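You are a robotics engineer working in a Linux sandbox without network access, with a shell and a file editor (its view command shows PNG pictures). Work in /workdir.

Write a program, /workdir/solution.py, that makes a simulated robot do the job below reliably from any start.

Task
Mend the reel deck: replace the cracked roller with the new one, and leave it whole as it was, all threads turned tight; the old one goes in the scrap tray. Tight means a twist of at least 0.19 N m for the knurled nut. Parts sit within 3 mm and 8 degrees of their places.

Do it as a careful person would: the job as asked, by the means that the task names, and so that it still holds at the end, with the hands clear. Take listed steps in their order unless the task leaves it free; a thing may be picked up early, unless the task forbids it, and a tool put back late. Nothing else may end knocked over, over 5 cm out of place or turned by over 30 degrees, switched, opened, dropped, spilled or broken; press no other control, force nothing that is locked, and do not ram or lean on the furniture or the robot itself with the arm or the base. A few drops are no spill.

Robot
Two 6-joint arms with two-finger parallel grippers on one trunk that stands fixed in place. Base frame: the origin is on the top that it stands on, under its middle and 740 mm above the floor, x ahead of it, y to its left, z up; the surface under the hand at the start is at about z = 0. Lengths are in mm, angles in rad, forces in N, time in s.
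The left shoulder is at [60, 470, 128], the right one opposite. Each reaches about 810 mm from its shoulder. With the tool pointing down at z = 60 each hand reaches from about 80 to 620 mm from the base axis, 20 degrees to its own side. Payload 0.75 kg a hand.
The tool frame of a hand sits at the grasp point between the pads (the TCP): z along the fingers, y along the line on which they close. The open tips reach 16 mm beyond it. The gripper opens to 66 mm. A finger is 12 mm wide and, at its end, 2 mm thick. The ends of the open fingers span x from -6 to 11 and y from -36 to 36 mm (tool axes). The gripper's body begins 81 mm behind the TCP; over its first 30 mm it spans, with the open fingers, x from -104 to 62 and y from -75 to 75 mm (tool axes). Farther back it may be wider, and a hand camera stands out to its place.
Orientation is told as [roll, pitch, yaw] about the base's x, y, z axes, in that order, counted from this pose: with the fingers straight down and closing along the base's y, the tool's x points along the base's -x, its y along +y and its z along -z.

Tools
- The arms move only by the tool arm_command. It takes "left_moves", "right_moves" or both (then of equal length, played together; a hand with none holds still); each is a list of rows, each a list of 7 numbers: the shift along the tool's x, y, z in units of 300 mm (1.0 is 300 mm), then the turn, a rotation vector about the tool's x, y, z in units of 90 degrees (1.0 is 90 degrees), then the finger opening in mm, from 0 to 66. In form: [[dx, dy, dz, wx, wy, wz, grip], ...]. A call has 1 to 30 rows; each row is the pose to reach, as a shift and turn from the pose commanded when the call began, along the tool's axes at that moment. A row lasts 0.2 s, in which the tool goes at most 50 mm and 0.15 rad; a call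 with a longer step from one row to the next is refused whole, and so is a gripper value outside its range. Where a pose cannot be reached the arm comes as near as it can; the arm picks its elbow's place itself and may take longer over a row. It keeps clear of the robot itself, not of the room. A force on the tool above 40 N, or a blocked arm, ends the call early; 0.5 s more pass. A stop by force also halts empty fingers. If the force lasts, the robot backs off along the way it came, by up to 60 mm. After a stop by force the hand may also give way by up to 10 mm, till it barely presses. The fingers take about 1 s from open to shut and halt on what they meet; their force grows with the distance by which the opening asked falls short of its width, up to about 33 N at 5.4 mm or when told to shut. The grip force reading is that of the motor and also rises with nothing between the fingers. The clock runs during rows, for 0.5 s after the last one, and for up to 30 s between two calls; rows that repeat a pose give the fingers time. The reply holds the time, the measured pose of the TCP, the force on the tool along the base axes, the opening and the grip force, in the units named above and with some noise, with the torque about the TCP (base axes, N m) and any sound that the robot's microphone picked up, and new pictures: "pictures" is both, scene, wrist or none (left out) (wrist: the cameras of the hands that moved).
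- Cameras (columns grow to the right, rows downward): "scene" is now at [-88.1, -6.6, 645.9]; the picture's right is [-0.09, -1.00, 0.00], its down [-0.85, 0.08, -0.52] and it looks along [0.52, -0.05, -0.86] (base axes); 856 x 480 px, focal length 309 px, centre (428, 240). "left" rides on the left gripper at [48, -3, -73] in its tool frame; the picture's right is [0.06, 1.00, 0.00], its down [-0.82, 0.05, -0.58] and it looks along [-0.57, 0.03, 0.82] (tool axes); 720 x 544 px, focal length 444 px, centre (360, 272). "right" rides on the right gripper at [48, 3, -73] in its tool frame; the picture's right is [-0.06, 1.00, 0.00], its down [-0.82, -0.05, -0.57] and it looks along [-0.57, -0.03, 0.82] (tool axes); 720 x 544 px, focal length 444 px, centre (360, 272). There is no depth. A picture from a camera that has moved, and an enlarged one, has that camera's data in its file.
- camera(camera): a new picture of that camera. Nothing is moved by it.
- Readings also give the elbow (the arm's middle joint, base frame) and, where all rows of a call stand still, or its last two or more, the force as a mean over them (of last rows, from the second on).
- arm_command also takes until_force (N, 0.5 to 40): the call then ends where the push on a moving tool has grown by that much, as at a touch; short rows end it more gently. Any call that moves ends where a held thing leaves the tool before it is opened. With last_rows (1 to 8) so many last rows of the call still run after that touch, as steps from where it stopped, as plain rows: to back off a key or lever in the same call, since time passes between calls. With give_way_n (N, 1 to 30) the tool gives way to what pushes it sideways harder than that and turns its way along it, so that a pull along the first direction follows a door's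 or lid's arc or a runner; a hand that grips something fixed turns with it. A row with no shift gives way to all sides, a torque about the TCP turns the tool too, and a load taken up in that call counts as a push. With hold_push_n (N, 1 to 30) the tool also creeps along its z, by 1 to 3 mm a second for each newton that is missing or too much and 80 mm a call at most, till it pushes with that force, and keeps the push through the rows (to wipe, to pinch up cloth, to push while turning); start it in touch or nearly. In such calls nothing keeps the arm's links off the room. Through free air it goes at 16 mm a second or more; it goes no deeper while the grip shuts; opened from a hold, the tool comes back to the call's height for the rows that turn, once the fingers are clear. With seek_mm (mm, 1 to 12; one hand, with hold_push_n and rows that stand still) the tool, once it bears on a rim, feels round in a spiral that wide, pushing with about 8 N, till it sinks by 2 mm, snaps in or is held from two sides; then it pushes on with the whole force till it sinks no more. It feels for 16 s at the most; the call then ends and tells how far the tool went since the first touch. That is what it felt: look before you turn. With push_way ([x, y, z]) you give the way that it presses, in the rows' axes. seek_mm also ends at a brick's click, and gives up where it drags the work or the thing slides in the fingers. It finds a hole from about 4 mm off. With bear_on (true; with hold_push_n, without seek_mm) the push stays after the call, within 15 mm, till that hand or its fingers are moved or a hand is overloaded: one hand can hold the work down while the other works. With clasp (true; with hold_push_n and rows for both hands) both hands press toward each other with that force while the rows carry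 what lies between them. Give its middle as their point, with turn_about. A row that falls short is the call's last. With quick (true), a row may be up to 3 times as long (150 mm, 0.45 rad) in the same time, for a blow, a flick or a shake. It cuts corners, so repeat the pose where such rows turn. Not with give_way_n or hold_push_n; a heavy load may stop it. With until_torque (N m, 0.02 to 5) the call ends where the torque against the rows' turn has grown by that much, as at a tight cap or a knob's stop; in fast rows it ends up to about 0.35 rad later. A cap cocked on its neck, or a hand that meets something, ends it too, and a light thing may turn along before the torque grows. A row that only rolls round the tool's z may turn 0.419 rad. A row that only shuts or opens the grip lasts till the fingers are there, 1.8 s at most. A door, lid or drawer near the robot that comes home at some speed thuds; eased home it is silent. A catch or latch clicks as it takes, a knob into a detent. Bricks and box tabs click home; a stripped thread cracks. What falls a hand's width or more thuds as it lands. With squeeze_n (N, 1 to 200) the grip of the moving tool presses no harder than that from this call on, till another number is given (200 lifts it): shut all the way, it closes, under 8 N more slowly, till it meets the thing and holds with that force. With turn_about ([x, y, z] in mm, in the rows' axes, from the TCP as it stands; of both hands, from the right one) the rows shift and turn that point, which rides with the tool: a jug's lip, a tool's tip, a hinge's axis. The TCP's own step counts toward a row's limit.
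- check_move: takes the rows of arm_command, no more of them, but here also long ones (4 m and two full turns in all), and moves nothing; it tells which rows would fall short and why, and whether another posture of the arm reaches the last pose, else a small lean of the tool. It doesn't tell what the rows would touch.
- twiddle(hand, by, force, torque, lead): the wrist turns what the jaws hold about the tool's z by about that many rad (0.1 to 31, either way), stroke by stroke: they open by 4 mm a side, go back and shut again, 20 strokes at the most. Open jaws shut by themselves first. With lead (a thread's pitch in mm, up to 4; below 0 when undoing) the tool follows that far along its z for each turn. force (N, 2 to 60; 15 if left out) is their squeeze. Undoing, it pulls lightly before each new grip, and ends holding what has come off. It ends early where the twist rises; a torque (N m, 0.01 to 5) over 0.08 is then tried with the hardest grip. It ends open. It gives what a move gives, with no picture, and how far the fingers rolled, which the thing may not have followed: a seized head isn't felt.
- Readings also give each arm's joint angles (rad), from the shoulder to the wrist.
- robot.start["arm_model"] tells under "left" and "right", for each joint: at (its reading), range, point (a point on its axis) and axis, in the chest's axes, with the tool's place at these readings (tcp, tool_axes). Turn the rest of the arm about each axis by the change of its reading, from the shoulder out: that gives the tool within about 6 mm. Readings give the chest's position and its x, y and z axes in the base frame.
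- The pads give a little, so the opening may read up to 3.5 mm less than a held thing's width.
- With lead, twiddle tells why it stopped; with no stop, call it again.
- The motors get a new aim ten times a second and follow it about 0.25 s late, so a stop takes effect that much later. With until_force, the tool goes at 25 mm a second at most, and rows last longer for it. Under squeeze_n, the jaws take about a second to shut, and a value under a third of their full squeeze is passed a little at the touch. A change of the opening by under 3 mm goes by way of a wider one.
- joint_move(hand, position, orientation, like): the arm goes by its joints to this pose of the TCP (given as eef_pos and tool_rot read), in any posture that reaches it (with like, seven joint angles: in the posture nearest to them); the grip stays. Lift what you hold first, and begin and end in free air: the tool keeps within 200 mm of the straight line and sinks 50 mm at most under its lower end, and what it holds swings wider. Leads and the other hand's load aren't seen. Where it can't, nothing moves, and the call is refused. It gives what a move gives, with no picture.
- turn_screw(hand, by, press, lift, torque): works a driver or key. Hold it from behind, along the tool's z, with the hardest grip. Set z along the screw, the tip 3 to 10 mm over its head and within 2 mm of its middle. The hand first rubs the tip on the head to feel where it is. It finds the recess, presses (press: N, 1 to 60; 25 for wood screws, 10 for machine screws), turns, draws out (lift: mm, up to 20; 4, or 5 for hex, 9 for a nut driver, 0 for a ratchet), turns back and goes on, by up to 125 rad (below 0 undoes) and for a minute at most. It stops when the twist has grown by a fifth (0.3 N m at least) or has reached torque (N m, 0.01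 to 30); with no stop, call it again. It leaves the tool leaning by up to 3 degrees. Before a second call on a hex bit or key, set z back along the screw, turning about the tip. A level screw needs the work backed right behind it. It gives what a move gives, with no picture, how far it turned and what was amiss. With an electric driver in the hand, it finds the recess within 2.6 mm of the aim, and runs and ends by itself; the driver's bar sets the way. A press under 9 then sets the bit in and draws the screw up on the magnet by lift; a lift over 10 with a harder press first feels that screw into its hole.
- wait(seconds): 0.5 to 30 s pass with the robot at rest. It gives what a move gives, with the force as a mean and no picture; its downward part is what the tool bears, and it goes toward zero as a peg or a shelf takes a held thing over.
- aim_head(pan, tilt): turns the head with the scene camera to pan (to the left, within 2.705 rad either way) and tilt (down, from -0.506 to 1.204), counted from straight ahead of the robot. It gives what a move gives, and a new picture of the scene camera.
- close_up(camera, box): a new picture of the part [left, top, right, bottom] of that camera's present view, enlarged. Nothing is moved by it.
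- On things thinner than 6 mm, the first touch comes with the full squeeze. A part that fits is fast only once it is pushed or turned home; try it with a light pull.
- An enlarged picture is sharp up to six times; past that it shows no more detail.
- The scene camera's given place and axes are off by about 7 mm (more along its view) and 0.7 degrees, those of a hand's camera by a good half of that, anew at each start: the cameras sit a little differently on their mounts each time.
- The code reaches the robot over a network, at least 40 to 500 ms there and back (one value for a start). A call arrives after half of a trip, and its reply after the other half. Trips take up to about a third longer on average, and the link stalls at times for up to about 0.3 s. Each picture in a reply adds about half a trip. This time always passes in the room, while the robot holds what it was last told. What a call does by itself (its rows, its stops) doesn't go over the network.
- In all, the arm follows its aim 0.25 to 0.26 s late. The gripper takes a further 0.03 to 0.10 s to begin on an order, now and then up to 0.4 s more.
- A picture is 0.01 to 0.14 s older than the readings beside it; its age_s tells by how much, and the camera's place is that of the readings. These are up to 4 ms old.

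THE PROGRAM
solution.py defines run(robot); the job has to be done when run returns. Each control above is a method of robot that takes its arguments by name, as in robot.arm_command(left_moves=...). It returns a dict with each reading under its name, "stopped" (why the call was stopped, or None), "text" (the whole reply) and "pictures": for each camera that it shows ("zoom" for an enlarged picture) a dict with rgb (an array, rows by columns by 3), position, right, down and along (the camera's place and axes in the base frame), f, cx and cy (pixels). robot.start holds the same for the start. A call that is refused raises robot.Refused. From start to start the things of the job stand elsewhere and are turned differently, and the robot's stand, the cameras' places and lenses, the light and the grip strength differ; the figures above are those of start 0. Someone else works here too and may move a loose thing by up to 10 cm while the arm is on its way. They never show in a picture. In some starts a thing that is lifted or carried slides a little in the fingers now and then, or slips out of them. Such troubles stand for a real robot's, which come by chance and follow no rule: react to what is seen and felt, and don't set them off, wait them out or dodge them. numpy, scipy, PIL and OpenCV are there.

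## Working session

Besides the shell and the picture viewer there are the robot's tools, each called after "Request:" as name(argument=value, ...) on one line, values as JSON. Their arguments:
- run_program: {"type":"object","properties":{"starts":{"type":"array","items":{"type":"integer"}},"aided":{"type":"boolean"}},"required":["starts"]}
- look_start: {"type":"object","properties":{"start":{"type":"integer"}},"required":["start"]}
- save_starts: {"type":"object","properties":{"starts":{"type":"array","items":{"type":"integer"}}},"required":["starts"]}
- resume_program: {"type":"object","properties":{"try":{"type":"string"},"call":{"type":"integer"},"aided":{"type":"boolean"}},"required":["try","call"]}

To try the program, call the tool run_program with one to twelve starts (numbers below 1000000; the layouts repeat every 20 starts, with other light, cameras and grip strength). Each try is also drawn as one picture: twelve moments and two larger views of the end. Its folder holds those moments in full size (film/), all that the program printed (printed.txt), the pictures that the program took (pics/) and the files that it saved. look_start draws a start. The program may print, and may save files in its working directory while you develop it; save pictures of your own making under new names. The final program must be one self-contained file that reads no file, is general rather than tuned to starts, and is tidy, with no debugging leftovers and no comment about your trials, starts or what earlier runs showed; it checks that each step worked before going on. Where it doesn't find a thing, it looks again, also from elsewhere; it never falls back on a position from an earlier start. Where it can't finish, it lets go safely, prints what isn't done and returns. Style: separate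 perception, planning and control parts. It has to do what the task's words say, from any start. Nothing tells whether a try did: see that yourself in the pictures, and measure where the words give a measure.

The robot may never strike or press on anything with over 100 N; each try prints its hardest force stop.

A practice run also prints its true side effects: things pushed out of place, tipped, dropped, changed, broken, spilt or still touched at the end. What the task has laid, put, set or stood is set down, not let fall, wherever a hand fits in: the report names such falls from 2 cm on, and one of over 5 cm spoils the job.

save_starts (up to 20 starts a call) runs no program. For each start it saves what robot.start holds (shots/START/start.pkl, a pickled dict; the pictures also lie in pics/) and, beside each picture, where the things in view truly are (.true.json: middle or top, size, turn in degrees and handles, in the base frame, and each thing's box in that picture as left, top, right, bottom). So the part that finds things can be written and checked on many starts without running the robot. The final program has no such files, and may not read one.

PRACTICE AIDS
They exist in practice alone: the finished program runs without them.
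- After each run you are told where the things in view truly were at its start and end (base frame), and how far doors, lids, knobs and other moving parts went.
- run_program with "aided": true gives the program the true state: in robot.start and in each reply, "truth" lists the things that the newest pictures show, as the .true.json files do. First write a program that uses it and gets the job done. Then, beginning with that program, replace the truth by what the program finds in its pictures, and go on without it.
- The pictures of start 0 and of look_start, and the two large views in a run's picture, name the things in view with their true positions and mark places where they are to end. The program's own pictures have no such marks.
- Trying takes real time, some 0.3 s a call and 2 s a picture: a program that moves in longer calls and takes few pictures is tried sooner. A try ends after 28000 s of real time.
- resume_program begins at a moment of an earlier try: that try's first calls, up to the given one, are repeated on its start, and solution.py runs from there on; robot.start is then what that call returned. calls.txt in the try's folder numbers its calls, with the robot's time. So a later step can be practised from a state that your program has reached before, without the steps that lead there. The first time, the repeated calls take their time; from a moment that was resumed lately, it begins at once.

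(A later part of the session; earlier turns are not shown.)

```bash
cd /workdir && cat src/c_things.py src/d_plan.py
```

```text
@dataclass(frozen=True)
class Shape:
    """A kind of part. Its frame lies in its foot."""

    outline: object
    size: tuple
    pinch: float
    waist: float
    colour: object
    ups: tuple = (0.0,)

    @property
    def is_round(self):
        return isinstance(self.outline, RoundOutline)

    def hull(self):
        if self.is_round:
            return np.vstack([round_edge((0, 0, z), radius + 1, 12, ANY)[:, :3]
                              for radius, *ends in self.outline.discs for z in ends])
        return np.array([(x * self.size[0], y * self.size[1], z) for x in (-0.53, 0.53) for y in (-0.51, 0.51)
                         for z in (0, self.size[2] / 2)])


def is_brass(shade, green, warm):
    return warm + green > 0.22


def is_black(shade, green, warm):
    return (shade < -0.85) & (warm < 0.25)


def is_brown(shade, green, warm):
    return (green < -0.06) & (green > -0.3) & (shade < -0.3)


def is_teal(shade, green, warm):
    return green > 0.33


def is_red(shade, green, warm):
    return green < -0.42


def is_bare(shade, green, warm):
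    return (np.abs(green) < 0.05) & (np.abs(warm) < 0.17) & (shade > -0.7)


# The deck's frame lies under its middle, with x toward the reels.
PLATE = 62.6
DECK_SIZE = (234.0, 270.0, PLATE)
STUDS = {"left": np.array([-42.0, 75.0, 93.0]), "right": np.array([-42.0, -75.0, 93.0])}
STUD_TOP, PITCH, THREAD = 104.0, 1.0, 6.0
COVER_SEAT = np.array([-42.0, 0.0, 80.0])
PIN, PIN_TOP = np.array([-42.0, -25.0, 66.0]), 85.0
TRAY_SIZE, TRAY_FLOOR = (130.0, 170.0, 30.0), 4.0
BENCH = ((-40.0, 560.0), (-600.0, 600.0))

DECK = Outline(
    box_edges(81.0, 101.5, -17.5, 17.5, PLATE, 4.4, DARK),
    box_edges(-108.2, -81.1, -112.6, -55.6, PLATE, 4.4, LINE),
    *[round_edge((60.4, s * 70.25, 67.5), 29.9, 32, DARK, 3.7) for s in (1, -1)],
    *[round_edge((60.4, s * 70.25, 69.0), 23.0, 24, RING) for s in (1, -1)],
    *[line_edge((-105, s * 125.5, 62.1), (105, s * 125.5, 62.1), 24, (0, -s, 0), WOOD) for s in (1, -1)],
    *[line_edge((x, y - 7, 67.7), (x, y + 7, 67.7), 4, (s, 0, 0), DARK, 3.5)
      for y in np.arange(5) * 25 - 4.85 for x, s in ((-105.0, -1), (-87.6, 1))],
    *[line_edge((-101, y, 67.7), (-91, y, 67.7), 4, (0, s, 0), DARK, 3.5) for y, s in ((-15.85, -1), (106.15, 1))])
COVER_RIM = Outline(
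    line_edge((28, -88, 13), (28, 88, 13), 36, (1, 0, 0), TEAL, 2.8),
    *[line_edge((-25, s * 92, 13), (25, s * 92, 13), 12, (0, s, 0), TEAL, 2.8) for s in (1, -1)],
    *[line_edge((-28, s * 67, 13), (-28, s * 89, 13), 5, (-1, 0, 0), TEAL, 2.8) for s in (1, -1)])
CLOSED_DECK = Outline(DECK, COVER_RIM.rows + np.r_[COVER_SEAT, np.zeros(8)])
COVER_OUTLINE = Outline(
    COVER_RIM, line_edge((-28, -58, 13), (-28, 58, 13), 24, (-1, 0, 0), TEAL, 13),
    *[line_edge((-8, s * 35.1, 25), (8, s * 35.1, 25), 8, (0, s, 0), FAINT_TEAL, 12) for s in (1, -1)],
    *[round_edge((0, s * 75, 13), 3.7, 8, ANY) for s in (1, -1)])
NUT_OUTLINE = RoundOutline([(7.5, 0, 8.5), (12.6, 8.5, 23)], [(3.3, 0.5), (3.3, 22.5)])
ROLLER_OUTLINE = RoundOutline([(15, 0, 18)], [(8, -0.1), (8, 18.1), (4, -0.1), (4, 18.1)])

COVER = Shape(COVER_OUTLINE, (56, 184, 27), 20, 23, is_teal)
NUT = Shape(NUT_OUTLINE, (26, 26, 23), 14, 25, is_brass, (0.0, np.pi / 2, np.pi))
NEW_ROLLER = Shape(ROLLER_OUTLINE, (30, 30, 18), 10, 29.5, is_black, (0.0, np.pi / 2))
OLD_ROLLER = Shape(ROLLER_OUTLINE, (30, 30, 18), 10, 29.5, is_brown, (0.0, np.pi / 2))


def bench_grid(step):
    return np.stack(np.meshgrid(*[np.arange(low, high, step) for low, high in BENCH], [0.0], indexing="ij"), -1)[:, :, 0]


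def tint(view, blur=0.5):
    """The picture's shade, green and warm, counted from the bench's own colour."""
    points = bench_grid(20.0)
    u, v = np.round(view.project(points[view.shows(points)])).astype(int).T
    return [cv2.GaussianBlur(c, (0, 0), blur) - np.median(c[v, u]) for c in (view.shade, view.green, view.warm)]


def bare_bench(view, step=4.0):
    """Points on the bench, and how far round each of them it is seen to be empty."""
    points = bench_grid(step)
    u, v = np.moveaxis(np.round(view.project(points)).astype(int), -1, 0)
    shown = view.shows(points)
    bare = shown & is_bare(*tint(view, 2.0))[v * shown, u * shown]
    return points, step * cv2.distanceTransform(np.pad(bare, 1).astype(np.uint8), cv2.DIST_L2, 5)[1:-1, 1:-1]


def over(frame, size, point, margin=0.0):
    return bool((np.abs(apply(inverse(frame), point)[:2]) < np.array(size[:2]) / 2 + margin).all())


def patches(view, colour, size, level):
    """Level poses of the patches that have this colour and about this size, if they rest at `level`."""
    mask = (colour(*tint(view)) & (view.hidden == 0)).astype(np.uint8)
    reach = int(np.clip(3 * view.f / view.camera[2, 3], 1, 12))
    mask = cv2.morphologyEx(mask, cv2.MORPH_CLOSE, cv2.getStructuringElement(cv2.MORPH_ELLIPSE, (2 * reach + 1,) * 2))
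    found = []
    for contour in cv2.findContours(mask, cv2.RETR_LIST, cv2.CHAIN_APPROX_NONE)[0]:
        points = view.on_plane(contour[:, 0], level + size[2] / 2)[:, :2].astype(np.float32)
        middle, (width, length), degrees = cv2.minAreaRect(points)
        if width > length:
            width, length, degrees = length, width, degrees + 90
        fits = all(0.6 * want - 5 < got < 1.2 * want + 22 for got, want in zip((width, length), size))
        if fits and all(low < at < high for at, (low, high) in zip(middle, BENCH)):
            found.append(upright((*middle, level), wrapped(np.radians(degrees), np.pi)))
    return found


def rough_places(view, shape, deck):
    """Where a part may lie: on the deck, or on what is beside it."""
    on_deck = [p for p in patches(view, shape.colour, shape.size, PLATE) if over(deck, DECK_SIZE, p[:3, 3])]
    beside = [p for p in patches(view, shape.colour, shape.size, 5.0)
              if not over(deck, DECK_SIZE, view.on_plane(view.project(p[:3, 3]), PLATE), -10)]
    return beside + on_deck


def rough_decks(view):
    return [cover @ pose(-COVER_SEAT) for cover in patches(view, is_teal, COVER.size, COVER_SEAT[2])]


def fit_deck(view, outline, guess, doubt, pivot):
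    """Fit the deck; `doubt` tells by how many mm the guess may be off, with turns about `pivot` to match."""
    starts = rough_poses(view, outline, guess) if doubt > 5 else [guess]
    spread = (doubt / 200,) * 3 + (doubt,) * 3
    return max((align(view, outline, guess, spread, pivot, start) for start in starts), key=lambda f: f.found)


def best_fit(view, shape, starts, spread):
    fits = [align(view, shape.outline, start, spread, apply(start, (0, 0, shape.pinch)), reaches=reaches)
            for start in starts for reaches in ((4, 3, 3), (12, 8, 5, 3, 3))]
    return max(fits, key=lambda f: f.quality)


def fit_held(view, shape, hold):
    """The pose of a part in the fingers, where it may have slid and swung. The view is in the tool's frame."""
    spread = (0.02, 0.1, 0.01, 3, 0.6, 3)
    fit = best_fit(view, shape, [hold], spread)
    if fit.good(30, 0.72) and gap(fit.place, hold)[0] < 1:
        return fit
    pinch = pose(apply(hold, (0, 0, shape.pinch)))
    swung = [pinch @ pose(axes=turn("y", a)) @ inverse(pinch) @ hold for a in np.arange(-0.7, 0.71, 0.035)]
    return best_fit(view, shape, [hold] + likely_poses(view, shape.outline, swung, grid((12, 1), (1, 1), (12, 1))), spread)


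def fit_resting(view, shape, guess, span):
    """The pose of a part that rests within `span` of the guess, turned about as the guess is."""
    turns = [0.0] if shape.is_round else np.arange(-span, span + 1, 2) / 100
    places = [pose(guess[:3, 3], turn("z", a) @ guess[:3, :3]) for a in turns]
    shifts = grid((span, 1), (span, 1), (span * 0.6, 2))
    return best_fit(view, shape, [guess] + likely_poses(view, shape.outline, places, shifts), (0.02, 0.02, 0.02, 4, 4, 4))


def fit_fallen(view, shape, guess):
    """The pose of a part that may lie near the guess in any way."""
    middle = pose(guess[:3, 3] + (0, 0, shape.size[2] / 2))
    if shape.is_round:
        turns = [turn("z", a) @ turn("y", up) for up in shape.ups
                 for a in np.arange(0, 2 * np.pi, 0.2 if np.sin(up) > 0.5 else 7)]
    else:
        turns = [turn("z", yaw_of(guess) + a) @ turn("x", b) for a in np.arange(-0.15, 0.16, 0.05)
                 for b in np.arange(-0.3, 0.31, 0.1)]
    places = [middle @ pose(axes=axes) @ pose((0, 0, -shape.size[2] / 2)) for axes in turns]
    starts = likely_poses(view, shape.outline, places, grid((15, 1.5), (15, 1.5), (18, 3)), keep=8)
    return best_fit(view, shape, starts, (0.15, 0.15, 0.15, 4, 4, 4))


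def fit_anyhow(view, shape, guess, span):
    fit = fit_resting(view, shape, guess, span)
    return fit if fit.good(30, 0.75) else max(fit, fit_fallen(view, shape, guess), key=lambda f: f.quality)


# ---------------------------------------------------------------- planning

PINCH_DEPTH = 12.0
TRAVEL_HEIGHT = 160.0
CAMERA_POST = (pose(), (90.0, 90.0, 700.0))
DECK_BLOCKS = [((0, 0), DECK_SIZE), ((-96, 45), (18, 122, 68)), ((-30, 40), (17, 40, 79)), ((-23.5, -25), (6, 6, 83)),
               *[((x, s * y), size) for s in (1, -1) for x, y, size in (
                   (60, 70, (60, 60, 69)), (60, 70, (8, 8, 85)), (-10, 110, (10, 10, 76)), (-42, 75, (10, 10, 90)))]]


def other(side):
    return "left" if side == "right" else "right"


def viewing_yaw(side):
    """With this yaw a hand's camera looks over the deck."""
    return 0.6 * SIDE[side]


def backed(tool, distance):
    return tool @ pose((0, 0, -distance))


def gripper_points(opening):
    fingers = [(x, s * (opening / 2 + share * min(2 + back / 2, 42)), TIP - back) for back in np.arange(0, 97, 8)
               for x in (-4 - back / 3, 0, 7 + back / 4) for share in (0, 0.5, 1) for s in (1, -1)]
    body = [(x, y, z) for x in np.linspace(-104, 62, 9) for y in np.linspace(-75, 75, 7) for z in (-81, -111)]
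    return np.array(fingers + body)


def clearances(tool, opening, blocks):
    """How far the gripper stays from the bench and from each block (a level pose with a size)."""
    points = apply(tool, gripper_points(opening))
    found = [points[:, 2].min()]
    for place, size in blocks:
        local = apply(inverse(place), points)
        out = np.c_[np.abs(local[:, :2]) - np.array(size[:2]) / 2, local[:, 2] - size[2]]
        found.append((np.linalg.norm(out.clip(0), axis=1) + out.max(1).clip(max=0)).min())
    return np.array(found)


def best_pose(hand, choices, opening, blocks):
    """Of these poses of a part and its pose in the fingers, the pair that suits the arm and leaves most room."""
    def cost(choice):
        tool = choice[0] @ inverse(choice[1])
        room = clearances(tool, opening, blocks)
        if room.min() < 0 or not (hand.reaches(tool) and hand.reaches(backed(tool, 35))):
            return np.inf
        return 3 * (14 - room).clip(0).sum() + 5 * abs(wrapped(yaw_of(tool) - viewing_yaw(hand.side))) + 40 * lean_of(tool)
    best = min(choices, key=cost)
    return best if cost(best) < np.inf else None


def hold_for(shape, swing=0.0, spin=0.0):
    """A part's pose in the fingers, with its axis swung away from theirs."""
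    return pose((0, 0, PINCH_DEPTH), TOOL_DOWN @ turn("y", swing) @ turn("z", spin)) @ pose((0, 0, -shape.pinch))


def tilt_of(place):
    return float(np.arccos(np.clip(place[2, 2], -1, 1)))


def grasps(shape, place):
    """Ways to take a part. One that has fallen over is taken with the hand leaning toward its top."""
    if not shape.is_round:
        return [(place, hold_for(shape, spin=spin)) for spin in (np.pi / 2, -np.pi / 2)]
    tilt = tilt_of(place)
    if tilt < 0.6:
        return [(place @ upright((0, 0, 0), a), hold_for(shape)) for a in np.arange(32) * np.pi / 16]
    headings = np.arange(16) * np.pi / 8 if tilt > 2.6 else [np.arctan2(place[1, 2], place[0, 2])]
    middle = pose(apply(place, (0, 0, shape.pinch)))
    return [(middle @ pose(axes=turn("z", heading) @ turn("y", tilt) @ turn("z", flip)) @ pose((0, 0, -shape.pinch)),
             hold_for(shape, np.cos(flip) * (tilt - lean)))
            for heading in headings for flip, lean in ((0, 0.62), (0, 0.74), (np.pi, 0.85), (np.pi, 0.95))]


def rests(shape, hold, spot):
    """Ways to set a held part down at a spot: on its foot, or on its side if it is too far from upright."""
    if not shape.is_round:
        return [(spot, hold)]
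    swing = np.arctan2(-hold[0, 2], -hold[2, 2])
    turns = [upright(spot[:3, 3], a) for a in np.arange(32) * np.pi / 16]
    if abs(swing) < 1.3:
        return [(t, hold) for t in turns]
    lying = pose((0, 0, shape.size[0] / 2), turn("y", np.sign(swing) * np.pi / 2)) @ pose((0, 0, -shape.pinch))
    return [(t @ lying, hold) for t in turns]


def free_spots(points, room, shape, near, level_axes):
    """Spots with room for the part and the fingers, the nearest first."""
    step = points[1, 0, 0] - points[0, 0, 0]
    for along in np.linspace(-1, 1, 5) * (shape.size[1] - shape.size[0]) / 2:
        shift = np.round(along * level_axes[:2, 1] / step).astype(int)
        room = np.minimum(room, np.roll(room, shift, (0, 1)))
    spots = points[room > 42]
    return [pose(spot, level_axes) for spot in spots[np.argsort(np.linalg.norm(spots[:, :2] - near, axis=1))][::3]]
```

```bash
cd /workdir && cat src/e_hand.py src/f_job.py
```

```text
# ----------------------------------------------------------------- control

class Link:
    """The robot, with its newest readings."""

    def __init__(self, robot):
        self.robot = robot
        self.readings = robot.start

    def call(self, name, **arguments):
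        try:
            reply = getattr(self.robot, name)(**arguments)
        except self.robot.Refused as refusal:
            raise Trouble(f"{name} was refused: {refusal}") from refusal
        if "left_eef_pos" in reply:
            self.readings = reply
        return reply


class Hand:
    """One arm. Takes true poses, and makes up for its reading error and its joints' friction."""

    SHOULDER_GIVE = 0.0076

    def __init__(self, link, side):
        self.link, self.side = link, side
        self.opening, self.load, self.doubt = 66.0, None, 15.0
        self.mount = inverse(self.told()) @ View(link.readings["pictures"][side]).told
        self.error_shift, self.error_turn = np.zeros(3), np.eye(3)
        self.rest_rising = np.array([-2.0, 10.0, 0.0, -3.0, -3.0, -4.0]) / 1000
        self.rest_falling = np.array([2.0, 38.0, 8.0, 3.0, 3.0, 4.0]) / 1000
        self.lose_aim()

    def reading(self, name):
        return self.link.readings[f"{self.side}_{name}"]

    def told(self):
        return pose(self.reading("eef_pos"), Rotation.from_euler("xyz", self.reading("tool_rot")).as_matrix() @ TOOL_DOWN)

    def heading(self, tool):
        offset = tool[:3, 3] - shoulder(self.side)
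        return turn("z", np.arctan2(offset[1], offset[0]))

    def error_at(self, tool):
        heading = self.heading(tool)
        return heading @ self.error_turn @ heading.T

    def true(self):
        told = self.told()
        return pose(told[:3, 3] + self.error_shift, self.error_at(told) @ told[:3, :3])

    def as_told(self, tool):
        return pose(tool[:3, 3] - self.error_shift, self.error_at(tool).T @ tool[:3, :3])

    def correct(self, tool):
        """Take this as the true pose that goes with the present readings."""
        told = self.told()
        heading = self.heading(told)
        self.error_shift = tool[:3, 3] - told[:3, 3]
        self.error_turn = heading.T @ tool[:3, :3] @ told[:3, :3].T @ heading

    def reaches(self, tool):
        return reachable(self.side, self.as_told(tool))

    def lose_aim(self):
        """The robot has changed the commanded pose itself: estimate it from the motors' torque."""
        told = self.told()
        lever = (told[:3, 3] - WRIST * told[:3, 2] - shoulder(self.side)) / 1000
        torque = np.cross(lever, self.reading("ft_force")) @ self.heading(told)[:, 1]
        lag = (self.rest_rising + self.rest_falling) / 2
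        lag[1] += self.SHOULDER_GIVE * (torque - 0.5)
        self.aim, self.aim_known = joint_angles(self.side, told) - lag, False

    def renew_aim(self):
        """In free air, command the estimated aim outright, so that it is known again."""
        if not self.aim_known:
            aim = tool_pose(self.side, self.aim)
            self.link.call("joint_move", hand=self.side, position=aim[:3, 3].tolist(),
                           orientation=Rotation.from_matrix(aim[:3, :3] @ TOOL_DOWN).as_euler("xyz").tolist(),
                           like=list(self.reading("joint angles")))
            self.aim_known = True

    def send(self, aims, **options):
        start = inverse(tool_pose(self.side, self.aim))
        steps = [start @ tool_pose(self.side, aim) for aim in aims]
        rows = [[*(s[:3, 3] / 300).tolist(), *(to_rotvec(s[:3, :3]) / (np.pi / 2)).tolist(), float(self.opening)]
                for s in steps]
        reply = self.link.call("arm_command", **{f"{self.side}_moves": rows}, **options)
        self.aim = aims[-1]
        if reply["stopped"] or "out of reach" in reply["text"] or "hold_push_n" in options:
            self.lose_aim()
        self.check_load()
        return reply

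    def check_load(self):
        if self.load and self.reading("gripper_width") < self.load.shape.waist - 7:
            part, self.load = self.load, None
            part.place, part.lost = self.true() @ part.hold, True
            raise Trouble(f"the {part.name} slipped out of the fingers")

    def path(self, goal, step):
        """Joint angles along a straight line. The last joint takes the way that stays within its range."""
        ends = [joint_angles(self.side, p) for p in (self.told(), goal)]
        bare = [tool_pose(self.side, q * (1, 1, 1, 1, 1, 0)) for q in ends]
        distance, angle = gap(*bare)
        count = int(np.ceil(max(distance / step, (angle + abs(ends[1][5] - ends[0][5])) / 0.11, 1)))
        path = []
        for share in np.linspace(0, 1, count + 1):
            q = joint_angles(self.side, between(*bare, share))
            path.append(np.r_[q[:5], ends[0][5] + share * (ends[1][5] - ends[0][5])])
        return path

    def move(self, target, step=22.0, free=True, **options):
        """Go straight to a true pose. Only a move through free air teaches about friction."""
        q, *path = self.path(self.as_told(target), step)
        aim, way, aims = self.aim, np.zeros(6), []
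        for wanted in path:
            moves = np.abs(wanted - q) > 0.0012
            way = np.where(moves, np.sign(wanted - q), way)
            q = np.where(moves, wanted, q)
            aim = np.where(moves, q - np.where(way > 0, self.rest_rising, self.rest_falling), aim)
            aims.append(aim)
        known = self.aim_known
        for first in range(0, len(aims), 26):
            rows = aims[first:first + 26]
            reply = self.send(rows + rows[-1:], **options)
            if reply["stopped"]:
                return reply
        if free and known and self.aim_known:
            lag = joint_angles(self.side, self.told()) - self.aim
            self.rest_rising += 0.7 * (way > 0) * np.clip(lag - self.rest_rising, -0.012, 0.012)
            self.rest_falling += 0.7 * (way < 0) * np.clip(lag - self.rest_falling, -0.012, 0.012)
        return reply

    def glide(self, target, step=22.0):
        self.renew_aim()
        if self.move(target, step)["stopped"]:
            raise Trouble(f"the {self.side} hand met something on its way")

    def settle(self, target, across=0.8, height=1.5, tries=5):
        """Move through free air, and correct until the readings agree."""
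        for _ in range(tries):
            self.glide(target)
            miss = self.true()[:3, 3] - target[:3, 3]
            if np.hypot(*miss[:2]) < across and abs(miss[2]) < height and gap(self.true(), target)[1] < 0.015:
                return
        if np.linalg.norm(miss) > across + height + 3:
            raise Trouble(f"the {self.side} hand does not get to its place")

    def travel(self, target):
        """Go up, across and down to a pose in free air."""
        here = self.true()
        if np.linalg.norm((target - here)[:2, 3]) > 30 or gap(here, target)[1] > 0.5:
            if here[2, 3] < TRAVEL_HEIGHT - 10:
                self.glide(raised(here, TRAVEL_HEIGHT - here[2, 3]))
            if target[2, 3] < TRAVEL_HEIGHT - 10:
                self.glide(raised(target, TRAVEL_HEIGHT - target[2, 3]))
            self.doubt = max(self.doubt, 3.0)
        self.settle(target, 3, 3)

    def grip(self, opening, **options):
        self.opening = opening
        return self.send([self.aim], **options)

    def roll(self, angle, step=0.4, **options):
        """Turn the last joint alone; positive is clockwise seen from above."""
        count = max(1, int(np.ceil(abs(angle) / step)))
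        change = np.array([0, 0, 0, 0, 0, SIDE[self.side] * angle / count])
        return self.send([self.aim + change * k for k in (*range(1, count + 1), count)], **options)

    def wrist(self):
        """The last joint's angle, counted as in roll."""
        return SIDE[self.side] * self.reading("joint angles")[-1]

    def wrist_for(self, place):
        """The last joint's angle when pointing down with this level pose's yaw."""
        return SIDE[self.side] * joint_angles(self.side, self.as_told(place @ pose(axes=TOOL_DOWN)))[5]

    def twist(self, angle):
        """Roll a little, and tell the torque against it."""
        self.roll(angle)
        return self.reading("moment")[2]

    def picture(self):
        return self.link.call("camera", camera=self.side)["pictures"][self.side]

    def view(self):
        view = View(self.picture(), self.true() @ self.mount)
        hide_fingers(view, self.true(), self.reading("gripper_width"))
        return view


class Part:
    """A loose part: where it was last seen, and its pose in the fingers while it is held."""

    def __init__(self, name, shape):
        self.name, self.shape = name, shape
        self.place, self.hold, self.lost = pose(), None, True


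class Workplace:
    """The two hands, and what they and the scene camera have seen of the things."""

    def __init__(self, robot):
        self.link = Link(robot)
        self.hands = {side: Hand(self.link, side) for side in SIDE}
        self.nuts = {side: Part(f"{side} nut", NUT) for side in SIDE}
        self.cover = Part("cover", COVER)
        self.old, self.new = Part("cracked roller", OLD_ROLLER), Part("new roller", NEW_ROLLER)
        self.parts = [*self.nuts.values(), self.cover, self.old, self.new]
        self.deck, self.tray, self.deck_moved = None, None, False
        self.scene, self.scene_error = None, pose()

    def holder(self, part):
        return next((hand for hand in self.hands.values() if hand.load is part), None)

    def on_deck(self, point, yaw=0.0):
        return self.deck @ upright(point, yaw)

    def sits_at(self, part, point, across=2.0, height=2.0):
        if part.lost or self.holder(part):
            return False
        miss = apply(inverse(self.deck), part.place[:3, 3]) - point
        return np.hypot(*miss[:2]) < across and abs(miss[2]) < height and tilt_of(part.place) < 0.12

    def blocks(self, but):
        found = [CAMERA_POST, *[(self.on_deck((*at, 0)), size) for at, size in DECK_BLOCKS]]
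        if self.tray is not None and not over(self.tray, TRAY_SIZE, but.place[:3, 3]):
            found.append((self.tray, TRAY_SIZE))
        return found + [(upright(apply(part.place, (0, 0, part.shape.size[2] / 2)) - (0, 0, part.shape.size[2] / 2),
                                 yaw_of(part.place)), part.shape.size)
                        for part in self.parts if part is not but and not part.lost and not self.holder(part)]

    def rest(self, hand, x=280.0):
        target = pointing_down((x, -350 * SIDE[hand.side], 230), viewing_yaw(hand.side))
        if gap(hand.true(), target)[0] > 40:
            hand.travel(target)

    def use(self, side):
        """A hand to work with; the other makes room."""
        self.rest(self.hands[other(side)])
        return self.hands[side]

    def nearer_side(self, place):
        return "left" if place[1, 3] > 0 else "right"

    def calibrate(self, hand):
        told = hand.mount
        for picture in (self.link.robot.start["pictures"][hand.side], None, None):
            if picture is None:
                hand.travel(raised(hand.true(), 30))
            fit = find_mount(picture or hand.picture(), told, hand.reading("gripper_width"))
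            if fit.good(40, 0.6):
                hand.mount = fit.place
                return
        raise Trouble(f"the {hand.side} camera does not show its fingers")

    def aim_head(self):
        eye = View(self.link.robot.start["pictures"]["scene"]).told[:3, 3]
        reply = self.link.call("aim_head", pan=0.0, tilt=float(np.arctan2(eye[2], 260 - eye[0])))
        self.scene = View(reply["pictures"]["scene"])

    def overview(self, points=((40, -520, 0), (40, 520, 0), (560, 0, 0))):
        """An enlarged picture from the scene camera that holds these points."""
        pixels = self.scene.project(apply(inverse(self.scene_error), points))
        box = np.r_[pixels.min(0) - 20, pixels.max(0) + 20].clip(0, self.scene.light.shape[::-1] * 2)
        view = View(self.link.call("close_up", camera="scene", box=box.astype(int).tolist())["pictures"]["zoom"])
        view.camera = self.scene_error @ view.told
        return view

    def overviews(self):
        """Pictures of the whole bench, with the hands out of the way in different places."""
        for x in (280.0, 430.0, 130.0):
            for hand in self.hands.values():
                self.rest(hand, x)
            yield self.overview()

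    def find_deck(self, view):
        """Find the deck and set the scene camera by it. The parts that sit on the deck go along."""
        closed = self.deck is None or self.sits_at(self.cover, COVER_SEAT)
        guesses = rough_decks(view) if closed else []
        if self.deck is not None:
            guesses += [shifted(self.deck, (*shift, 0)) for shift in grid((60, 60), (60, 60))]
        for guess in guesses:
            fit = fit_deck(view, CLOSED_DECK if closed else DECK, guess, 10.0, guess[:3, 3])
            if fit.good(150, 0.6):
                deck = upright(view.on_plane(view.project(fit.place[:3, 3]), 0.0), yaw_of(fit.place))
                self.scene_error = deck @ inverse(fit.place) @ self.scene_error
                view.camera = self.scene_error @ view.told
                for part in self.parts:
                    if self.deck is not None and over(self.deck, DECK_SIZE, part.place[:3, 3]):
                        part.place = deck @ inverse(self.deck) @ part.place
                self.deck = deck
                return True
        return False

    def find_tray(self, view):
        trays = patches(view, is_red, TRAY_SIZE, 0.0)
        if trays:
            self.tray = trays[0]
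        return bool(trays)

    def survey(self):
        if not any(self.find_deck(view) and self.find_tray(view) for view in self.overviews()):
            raise Trouble("the deck and the scrap tray were not found")
        for hand in self.hands.values():
            hand.doubt = 15.0

    def look(self, hand):
        """A picture from a hand. It tells how the load sits and, over the deck, where the hand truly is."""
        view, part = hand.view(), hand.load
        if part:
            fit = fit_held(view.within(hand.true()), part.shape, part.hold)
            if not fit.good(20, 0.45):
                raise Trouble(f"the {part.name} is not seen in the fingers")
            part.hold = fit.place
            view.hide(apply(hand.true() @ part.hold, part.shape.hull()))
        if over(self.deck, DECK_SIZE, hand.true()[:3, 3]):
            outline = CLOSED_DECK if self.sits_at(self.cover, COVER_SEAT) else DECK
            for doubt in (hand.doubt, 15.0):
                fit = fit_deck(view, outline, self.deck, doubt, hand.true()[:3, 3])
                if fit.good(*((60, 0.6) if doubt > 5 else (14, 0.4))):
                    break
            else:
                raise DeckMoved(f"the {hand.side} camera does not show the deck where it was")
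            hand.correct(self.deck @ inverse(fit.place) @ hand.true())
            hand.doubt = 0.8
            view.camera = hand.true() @ hand.mount
        if part:
            part.place = hand.true() @ part.hold
        return view

    def find_bearings(self, hand):
        """Learn a hand's reading error from a wide view of the deck."""
        if hand.doubt > 5:
            hand.travel(self.on_deck(STUDS[hand.side] + (-25, 0, 95), viewing_yaw(hand.side)) @ pose(axes=TOOL_DOWN))
            self.look(hand)

    def sight(self, hand, part, span, fallen=False):
        """Look for a part near its believed place; tell whether it is there."""
        fit = (fit_anyhow if fallen else fit_resting)(self.look(hand), part.shape, part.place, span)
        part.lost = not fit.good(25, 0.55)
        if not part.lost:
            part.place = fit.place
        return not part.lost

    def hover(self, hand, part, span, fallen=False):
        """Look at a part from above."""
        self.find_bearings(hand)
        spot = upright(part.place[:3, 3], yaw_of(part.place))
        choices = [(raised(place, 55), hold) for place, hold in grasps(part.shape, spot)]
        best = best_pose(hand, choices, hand.opening, self.blocks(part))
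        if best is None:
            return False
        hand.travel(best[0] @ inverse(best[1]))
        return self.sight(hand, part, span, fallen)

    def close_views(self, around):
        for shift in ((0, 0), (-60, 130), (-60, -130), (-150, 0)):
            above = pointing_down(np.r_[around[:2, 3] + shift, 220.0])
            hand = self.use(self.nearer_side(above))
            above = above @ upright((0, 0, 0), -viewing_yaw(hand.side))
            if hand.reaches(above) and above[0, 3] > 140:
                hand.travel(above)
                yield hand.view()

    def candidates(self, part, view):
        """Where the picture shows something like the part, the best match first."""
        twins = [p.place for p in self.parts if p is not part and p.shape is part.shape and not p.lost]
        guesses = [guess for guess in rough_places(view, part.shape, self.deck)
                   if all(np.linalg.norm((guess - twin)[:2, 3]) > 25 for twin in twins)]
        fits = []
        for guess in sorted(guesses, key=lambda g: gap(g, part.place)[0])[:8]:
            if abs(wrapped(yaw_of(guess) - yaw_of(part.place))) > np.pi / 2:
                guess = guess @ upright((0, 0, 0), np.pi)
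            close = self.overview(apply(guess, part.shape.hull()))
            fits.append((fit_anyhow(close, part.shape, guess, 12).quality, guess))
        return [guess for _, guess in sorted(fits, key=lambda f: -f[0])]

    def search(self, part):
        """Find a part anew, and check it from close by."""
        last = part.place
        for view in itertools.chain(self.overviews(), self.close_views(last)):
            for guess in self.candidates(part, view)[:2]:
                part.place = guess
                if self.hover(self.use(self.nearer_side(guess)), part, 20, fallen=True):
                    return
            part.place = last
        raise Trouble(f"the {part.name} was not found")
```

```bash
cd /workdir && cat src/g_mend.py; cat dev/mk.sh dev/trace.py dev/lib.py
```

```text
class Mender(Workplace):
    """The steps of the job. Each may be begun again after a trouble."""

    STROKE = 2.6
    TWIST = 0.28

    def tool_for(self, part, place):
        return place @ inverse(part.hold)

    def grasp_for(self, hand, part):
        return best_pose(hand, grasps(part.shape, part.place), hand.opening, self.blocks(part))

    def open_for(self, hand, part):
        if hand.opening != part.shape.waist + 14:
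            hand.grip(part.shape.waist + 14)

    def pick(self, hand, part):
        """Take a part and lift it a little. Tell whether it came."""
        self.open_for(hand, part)
        if not self.hover(hand, part, 20, fallen=True):
            raise Trouble(f"the {part.name} is not where it was seen")
        for distance in (26, 26, 26):
            choice = self.grasp_for(hand, part)
            if choice is None:
                raise Trouble(f"the {hand.side} hand cannot get at the {part.name}")
            part.place, part.hold = choice
            planned = part.place
            hand.travel(backed(self.tool_for(part, planned), distance))
            if not self.sight(hand, part, 8):
                raise Trouble(f"the {part.name} is not where it was seen")
            if gap(part.place, planned)[0] < 5:
                break
        hand.settle(self.tool_for(part, part.place), 1.0, 1.5)
        hand.grip(0, squeeze_n=200)
        if abs(hand.reading("gripper_width") - part.shape.waist) > 4:
            raise Trouble(f"the fingers missed the {part.name}")
        hand.load, start = part, hand.true()
        hand.move(raised(start, 9), step=3, free=False)
        if hand.true()[2, 3] < start[2, 3] + 5:
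            hand.move(start, step=3, free=False)
            self.let_go(hand)
            return False
        hand.move(raised(start, 28), step=4, free=False)
        self.look(hand)
        return True

    def let_go(self, hand):
        part, hand.load = hand.load, None
        self.open_for(hand, part)
        hand.renew_aim()
        hand.glide(backed(hand.true(), 40), step=8)

    def take(self, hand, part):
        """Get a part into a hand, upright in its fingers, wherever and however it lies."""
        for _ in range(8):
            holder = self.holder(part)
            if holder is hand and tilt_of(pose(axes=TOOL_DOWN) @ part.hold) < 0.25:
                return
            if holder:
                self.put_aside(holder, part, also=hand)
                continue
            if part.lost:
                self.search(part)
            picker = next((h for h in (hand, self.hands[other(hand.side)]) if self.grasp_for(h, part)), None)
            if picker is None:
                raise Trouble(f"neither hand can get at the {part.name}")
            if not self.pick(self.use(picker.side), part):
                raise Trouble(f"the {part.name} does not come away")
        raise Trouble(f"the {part.name} could not be brought into the {hand.side} hand")

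    def set_down(self, hand, part, place):
        hand.travel(self.tool_for(part, raised(place, 16)))
        self.look(hand)
        hand.settle(self.tool_for(part, raised(place, 8)), 2, 1.5)
        hand.move(self.tool_for(part, raised(place, -2.5)), step=3, free=False)
        part.place = place
        self.let_go(hand)
        self.sight(hand, part, 10, fallen=True)

    def put_aside(self, hand, part, also=None):
        """Set a held part on a free spot of the bench, which a second hand may have to reach too."""
        also = also or hand
        near = (150, 0) if also is not hand else (130, -SIDE[hand.side] * (240 if part.shape is NUT else 120))
        blocks = self.blocks(part)
        for spot in free_spots(*bare_bench(self.overview()), part.shape, near, self.deck[:3, :3])[:150]:
            if spot[0, 3] > 70 and also.reaches(pointing_down(spot[:3, 3] + (0, 0, 100))):
                choice = best_pose(hand, rests(part.shape, part.hold, spot), part.shape.waist + 14, blocks)
                if choice:
                    return self.set_down(hand, part, choice[0])
        raise Trouble(f"there is no free spot for the {part.name}")

    def insert(self, hand, part, seat, entry):
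        """Lower a held part over its pins, which it meets `entry` mm above its seat."""
        self.find_bearings(hand)
        hand.travel(self.tool_for(part, raised(seat, entry + 40)))
        self.look(hand)
        for attempt in range(4):
            over_pins = raised(seat, entry + 4)
            hand.settle(self.tool_for(part, raised(over_pins, 8)), 1.0, 2.0)
            for _ in range(3):
                self.look(hand)
                if np.linalg.norm((part.place - over_pins)[:2, 3]) < 0.6 and part.place[2, 3] < over_pins[2, 3] + 2:
                    break
                hand.settle(self.tool_for(part, over_pins), 0.4, 1.2)
            hand.move(self.tool_for(part, raised(seat, entry - 6.5)), step=2, free=False)
            self.look(hand)
            if part.place[2, 3] < seat[2, 3] + entry - 3 and tilt_of(part.place) < 0.06:
                hand.move(self.tool_for(part, raised(seat, -3)), step=2, free=False)
                part.place = seat
                self.let_go(hand)
                return self.sight(hand, part, 6)
        raise Trouble(f"the {part.name} does not go over its pins")

    def over_nut(self, hand, height, wrist=None):
        """Centre the open fingers on the stud, round a nut that stands this high above its seat."""
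        yaw = viewing_yaw(hand.side)
        if wrist is not None:
            hand.renew_aim()
            hand.roll(wrist - hand.wrist())
            yaw = yaw_of(self.deck.T @ hand.true())
        hand.settle(self.on_deck(STUDS[hand.side] + (0, 0, height), yaw) @ inverse(hold_for(NUT)))

    def nut_height(self, hand):
        """See how high the nut between the open fingers stands above its seat."""
        nut = self.nuts[hand.side]
        height = nut.place[2, 3] - STUDS[hand.side][2]
        self.over_nut(hand, height + 8, hand.wrist_for(self.on_deck(STUDS[hand.side], viewing_yaw(hand.side))))
        if not self.sight(hand, nut, 6) or not self.sits_at(nut, STUDS[hand.side] + (0, 0, 3), 2.5, 5):
            raise Trouble(f"the {nut.name} is not on its stud")
        return nut.place[2, 3] - STUDS[hand.side][2]

    def stroke(self, hand, way, **options):
        """Turn the nut by one swing of the wrist, down (1) or up (-1). Tell whether it went freely."""
        nut = self.nuts[hand.side]
        self.over_nut(hand, nut.place[2, 3] - STUDS[hand.side][2], -way * self.STROKE)
        hand.grip(0, squeeze_n=22)
        if abs(hand.reading("gripper_width") - NUT.waist) > 4:
            raise Trouble(f"the fingers missed the {nut.name}")
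        start = hand.wrist()
        stopped = hand.roll(way * self.STROKE - start, **options)["stopped"]
        height = nut.place[2, 3] - STUDS[hand.side][2] - (hand.wrist() - start) * PITCH / (2 * np.pi)
        nut.place = self.on_deck(STUDS[hand.side] + (0, 0, np.clip(height, 0, THREAD)))
        self.open_for(hand, nut)
        return not stopped

    def approach_nut(self, hand):
        nut = self.nuts[hand.side]
        self.open_for(hand, nut)
        self.find_bearings(hand)
        hand.travel(self.on_deck(STUDS[hand.side] + (0, 0, 35), viewing_yaw(hand.side)) @ inverse(hold_for(NUT)))
        self.look(hand)
        return self.nut_height(hand)

    def remove_nut(self, side):
        hand, nut = self.use(side), self.nuts[side]
        for _ in range(4):
            if not self.sits_at(nut, STUDS[side] + (0, 0, 3), 2.5, 5):
                return self.clear_away(hand, nut)
            turns = max(THREAD - self.approach_nut(hand), 0) / PITCH + 0.5
            for _ in range(int(np.ceil(turns * np.pi / self.STROKE))):
                self.stroke(hand, -1)
            self.nut_height(hand)
            self.pick(hand, nut)
        raise Trouble(f"the {nut.name} does not come off")

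    def clear_away(self, hand, part):
        """See that a part stands on the bench."""
        for _ in range(3):
            if not part.lost and not self.holder(part) and part.place[2, 3] < 15 and tilt_of(part.place) < 0.1:
                return
            self.take(hand, part)
            self.put_aside(hand, part)
        raise Trouble(f"the {part.name} does not stay on the bench")

    def remove_cover(self):
        self.clear_away(self.hands[self.nearer_side(self.deck)], self.cover)

    def scrap_roller(self):
        for _ in range(3):
            hand = self.hands[self.nearer_side(self.tray)]
            self.take(hand, self.old)
            for _ in range(3):
                tray = self.tray
                hand.travel(pointing_down(tray[:3, 3] + (0, 0, TRAVEL_HEIGHT), viewing_yaw(hand.side)))
                if not self.find_tray(self.overview()) and not any(map(self.find_tray, self.overviews())):
                    raise Trouble("the scrap tray was not found")
                if gap(tray, self.tray)[0] < 15:
                    break
            self.set_down(hand, self.old, upright(self.tray[:3, 3] + (0, 0, TRAY_FLOOR), viewing_yaw(hand.side)))
            if self.is_scrapped():
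                return
        raise Trouble("the cracked roller does not stay in the tray")

    def is_scrapped(self):
        return not self.old.lost and over(self.tray, TRAY_SIZE, self.old.place[:3, 3], -15) and self.old.place[2, 3] < 25

    def fit_part(self, side, part, seat, entry):
        for _ in range(3):
            hand = self.hands[side]
            self.take(hand, part)
            yaw = viewing_yaw(side) if part.shape.is_round else 0.0
            self.insert(self.use(side), part, self.on_deck(seat, yaw), entry - seat[2])
            if self.sits_at(part, seat):
                return
        raise Trouble(f"the {part.name} does not sit in its place")

    def fit_roller(self):
        self.fit_part("right", self.new, PIN, PIN_TOP)

    def fit_cover(self):
        self.fit_part(self.nearer_side(self.deck), self.cover, COVER_SEAT, STUD_TOP - 10)

    def fit_nut(self, side):
        hand, nut = self.use(side), self.nuts[side]
        if not self.sits_at(nut, STUDS[side] + (0, 0, 3), 2.5, 5):
            self.fit_part(side, nut, STUDS[side] + (0, 0, THREAD), STUD_TOP)
        height = self.approach_nut(hand)
        for _ in range(8):
            free = all(self.stroke(hand, 1, until_torque=0.1) for _ in range(4 if height > 4 else 3))
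            height = self.nut_height(hand)
            if not free and height < 0.8:
                return self.tighten(hand)
        raise Trouble(f"the {nut.name} does not run down")

    def tighten(self, hand):
        """Turn on with the hardest grip, until the nut resists the twist right after a fresh grip."""
        nut = self.nuts[hand.side]
        for _ in range(5):
            self.over_nut(hand, 0.0, 0.0)
            friction = np.mean([hand.twist(0.06) for _ in range(3)][1:])
            hand.grip(0, squeeze_n=200)
            twists = []
            while len(twists) < 10 and (len(twists) < 2 or min(twists[-2:]) < self.TWIST):
                twists.append(hand.twist(0.06) - friction)
            self.open_for(hand, nut)
            if len(twists) <= 4:
                return hand.glide(raised(hand.true(), 40), step=8)
        raise Trouble(f"the {nut.name} does not get tight")

    def withdraw(self):
        """After a trouble: open empty fingers and lift both hands clear."""
        for hand in self.hands.values():
            if not hand.load and hand.opening < 30:
                hand.grip(44)
            if hand.true()[2, 3] < TRAVEL_HEIGHT - 10:
                hand.renew_aim()
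                hand.move(raised(hand.true(), TRAVEL_HEIGHT - hand.true()[2, 3]), step=8, free=False)

    def persist(self, step, *arguments, tries=5):
        for left in reversed(range(tries)):
            try:
                if self.deck_moved:
                    self.survey()
                    self.deck_moved = False
                return step(*arguments)
            except Trouble as trouble:
                if not left:
                    raise
                print(f"{trouble}; trying again")
                self.deck_moved = self.deck_moved or isinstance(trouble, DeckMoved)
                with contextlib.suppress(Trouble):
                    self.withdraw()

    def begin(self):
        for hand in self.hands.values():
            self.calibrate(hand)
        self.aim_head()
        self.survey()
        for part, seat in ((self.cover, COVER_SEAT), (self.old, PIN), *[(self.nuts[s], STUDS[s]) for s in SIDE]):
            part.place, part.lost = self.on_deck(seat), False

    def finish(self):
        for hand in self.hands.values():
            self.rest(hand)

    def steps(self):
        return [("find the things", self.begin),
                ("take off the left nut", self.remove_nut, "left"),
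                ("take off the right nut", self.remove_nut, "right"),
                ("take off the cover", self.remove_cover),
                ("put the cracked roller in the scrap tray", self.scrap_roller),
                ("fit the new roller", self.fit_roller),
                ("fit the cover", self.fit_cover),
                ("fit and tighten the right nut", self.fit_nut, "right"),
                ("fit and tighten the left nut", self.fit_nut, "left"),
                ("bring the hands clear", self.finish)]


def run(robot):
    mender = Mender(robot)
    steps = mender.steps()
    for done, (name, *step) in enumerate(steps):
        try:
            mender.persist(*step)
        except Trouble as trouble:
            print(f"Stopped: {trouble}. Not done: {', '.join(name for name, *_ in steps[done:])}.")
            return
        print(f"Done: {name}.")
#!/bin/bash
# mk.sh            -> traced build;  mk.sh final -> clean build;  mk.sh eN -> traced + dev/eN.py
cd /workdir
if [ "$1" = final ]; then cat src/[a-z]_*.py > solution.py
else cat src/[a-z]_*.py dev/trace.py ${1:+dev/$1.py} > solution.py; fi
python3 -c "import solution" && python3 -m pyflakes solution.py 2>/dev/null; wc -l solution.py

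# ---- development tracing
import pickle, functools, traceback, time
np.set_printoptions(linewidth=220,suppress=True,precision=2)
LOG=[]; VIEWS=[]; ST={'truth':[],'pics':0,'depth':0,'clock':0}
KNOWN=('clock','left_','right_','chest','head pan','left joints','right joints')
def P(*a): print(f"[{len(LOG)} t{ST['clock']:.0f}]"+' '*ST['depth'],*[' '.join(str(x).split()) for x in a])
_call=Link.call
def _logged(self,name,**kw):
    r=_call(self,name,**kw)
    LOG.append((len(LOG)+1,name,kw,{k:v for k,v in r.items() if k!='pictures'}))
    if r.get('pictures'): ST['pics']+=1
    if 'truth' in r: ST['truth']=r['truth']
    if 'clock' in r: ST['clock']=r['clock']
    for l in r['text'].split('\n'):
        if l and l!='taken' and not l.startswith(KNOWN) and 'f, cx and cy' not in l: P('>>',name,l[:200])
    return r
Link.call=_logged
NAMES={'left nut':'knurled nut','right nut':'knurled nut','cover':'head cover'}
def tr(w,part):
    if not ST['truth']: return ''
    dk=[t for t in ST['truth'] if t['name']=='portable reel deck']
    if dk: ST['deck']=np.array([*dk[0]['centre'][:2],0])
    c=apply(inverse(w.deck),apply(part.place,(0,0,part.shape.size[2]/2)))
    T=[t for t in ST['truth'] if t['name']==NAMES.get(part.name,part.name)]
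    if not T or 'deck' not in ST: return 'T none'
    t=min(T,key=lambda t:np.linalg.norm(t['centre']-ST['deck']-c))
    return f"| T {t['centre']} err {(c-(t['centre']-ST['deck'])).round(1)} yaw {t['yaw']} tilt {t['tilt']}"
def desc(w,part):
    return f"{part.name} at {apply(inverse(w.deck),part.place[:3,3])} tilt {np.degrees(tilt_of(part.place)):.1f} {tr(w,part)}"
def wrapm(cls,name,before=None,after=None):
    f=getattr(cls,name)
    @functools.wraps(f)
    def g(self,*a,**k):
        if before: P(name,before(self,*a,**k))
        ST['depth']+=1
        try: r=f(self,*a,**k)
        finally: ST['depth']-=1
        if after:
            m=after(r,self,*a,**k)
            if m: P(name,'->',m)
        return r
    setattr(cls,name,g)
def wrapf(name):
    f=globals()[name]
    def g(view,*a,**k):
        t=time.process_time(); r=f(view,*a,**k); ST[name]=f"{r.found}/{r.shown}"+(f" ({time.process_time()-t:.1f}s)" if time.process_time()-t>1.5 else '')
        VIEWS.append(dict(call=len(LOG),pic=ST['pics'],fn=name,camera=view.camera.copy(),hidden=np.packbits(view.hidden),args=[x if isinstance(x,(np.ndarray,float,int)) else ([n for n in ('NUT','COVER','NEW_ROLLER','OLD_ROLLER','DECK','CLOSED_DECK') if globals()[n] is x] or [None])[0] for x in a],place=r.place,found=r.found,shown=r.shown))
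        return r
    globals()[name]=g
for n in ('fit_deck','fit_held','fit_resting','fit_fallen'): wrapf(n)
_look=Workplace.look
def look(self,hand):
    old=hand.true(); ST['fit_deck']=ST['fit_held']=None
    try: return _look(self,hand)
    finally:
        m=f"pic{ST['pics']} tcp {apply(inverse(self.deck),hand.true()[:3,3])} Fz {hand.reading('ft_force')[2]}"
        if ST['fit_deck']: m+=f" deck {ST['fit_deck']} d{hand.true()[:3,3]-old[:3,3]} {np.degrees(gap(old,hand.true())[1]):.2f}deg"
        if hand.load: p=hand.load; m+=f" held {ST['fit_held']} {p.hold[:3,3]} {np.degrees(p.hold[:2,2]).round(1)} w{hand.reading('gripper_width')} {desc(self,p)}"
        P('look',m)
Workplace.look=look
nm=lambda s,*a,**k:' '.join(getattr(x,'name',getattr(x,'side',x if isinstance(x,str) else '')) for x in a)
for n in ('pick','take','put_aside','insert','search','let_go','tighten'): wrapm(Mender,n,nm)
wrapm(Workplace,'sight',None,lambda r,s,h,p,*a,**k:f"{r} {ST.get('fit_resting')} {ST.pop('fit_fallen','')} {desc(s,p)}")
wrapm(Workplace,'find_deck',None,lambda r,s,v:f"{r} {ST.get('fit_deck')} {s.deck is not None and (s.deck[:3,3],np.degrees(yaw_of(s.deck)))}")
wrapm(Workplace,'find_tray',None,lambda r,s,v:f"{r} {s.tray is not None and s.tray[:3,3]}")
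wrapm(Workplace,'candidates',None,lambda r,s,p,v:str([g[:3,3].round() for g in r]))
wrapm(Mender,'set_down',lambda s,h,p,place:f"{p.name} {place[:3,3]} yaw {yaw_of(place):.2f}")
def nutyaw(s,h): return [(t['centre'],t['yaw']) for t in ST['truth'] if t['name']=='knurled nut' and 'deck' in ST and np.linalg.norm(t['centre']-ST['deck']-STUDS[h.side])<30]
wrapm(Mender,'stroke',None,lambda r,s,h,way,**k:f"{r} wrist {h.wrist():.2f} Mz {LOG[-2][3][h.side+'_moment'][2]} w {LOG[-2][3][h.side+'_gripper_width']} tcp {apply(inverse(s.deck),h.true()[:3,3])-STUDS[h.side]} {nutyaw(s,h)}")
wrapm(Hand,'twist',None,lambda r,h,a:f"{r} w {h.reading('gripper_width')} wrist {np.degrees(h.wrist()):.1f} {[t['yaw'] for t in ST['truth'] if t['name']=='knurled nut']}")
_run=run
def run(robot):
    ST['truth']=robot.start.get('truth',[])
    try: _run(robot)
    except Exception: traceback.print_exc(file=__import__('sys').stdout)
    finally:
        pickle.dump(LOG,open('log.pkl','wb')); pickle.dump(VIEWS,open('views.pkl','wb'))
import sys,glob,json,os,pickle
from PIL import Image, ImageDraw
for f in sorted(glob.glob('/workdir/src/[a-z]_*.py')): exec(compile(open(f).read(),f,'exec'))
np.set_printoptions(linewidth=200,suppress=True,precision=2)
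def rdir(run): return glob.glob(f'/workdir/runs/{run:03d}_*')[0]
def load(run): return pickle.load(open(rdir(run)+'/log.pkl','rb'))
def pic(f):
    j=json.load(open(f[:-4]+'.json')); p={k:(np.array(v) if isinstance(v,list) else v) for k,v in j.items()}
    p['rgb']=np.array(Image.open(f).convert('RGB')); return p
def sheet(files,out='/workdir/view/a.png',cols=3,scale=0.6,labels=None):
    ims=[Image.open(f).convert('RGB') if isinstance(f,str) else Image.fromarray(f) for f in files]
    w=int(max(i.width for i in ims)*scale); h=int(max(i.height for i in ims)*scale)
    W=Image.new('RGB',(w*cols,h*((len(ims)+cols-1)//cols))); d=ImageDraw.Draw(W)
    for k,im in enumerate(ims):
        W.paste(im.resize((int(im.width*scale),int(im.height*scale)),Image.LANCZOS),((k%cols)*w,(k//cols)*h))
        lab=labels[k] if labels else (os.path.basename(files[k]) if isinstance(files[k],str) else '')
        d.text(((k%cols)*w+3,(k//cols)*h+3),str(lab),fill=(255,255,0))
    W.save(out)
def crop(view,centre,half,zoom,pts=(),gamma=0.7):
    u,v=np.round(view.project(np.array(centre,float))).astype(int)
    im=cv2.copyMakeBorder(view.rgb,half,half,half,half,cv2.BORDER_CONSTANT)
    u=int(np.clip(u,0,view.rgb.shape[1])); v=int(np.clip(v,0,view.rgb.shape[0]))
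    im=cv2.resize(im[v:v+2*half,u:u+2*half],None,fx=zoom,fy=zoom,interpolation=cv2.INTER_CUBIC)
    im=(255*(im/255.)**gamma).astype(np.uint8)
    cols=[(0,255,0),(255,0,255),(0,255,255),(255,255,0),(255,0,0),(80,80,255)]
    for k,P in enumerate(pts):
        for q in view.project(np.array(P,float).reshape(-1,3)):
            q=(q-(u-half,v-half)+0.5)*zoom-0.5
            cv2.circle(im,(int(round(q[0])),int(round(q[1]))),1,cols[k%6],-1)
    return im
def circ(c,r,n=24):
    a=np.arange(n)*2*np.pi/n; return np.array(c)+r*np.c_[np.cos(a),np.sin(a),0*a]
```

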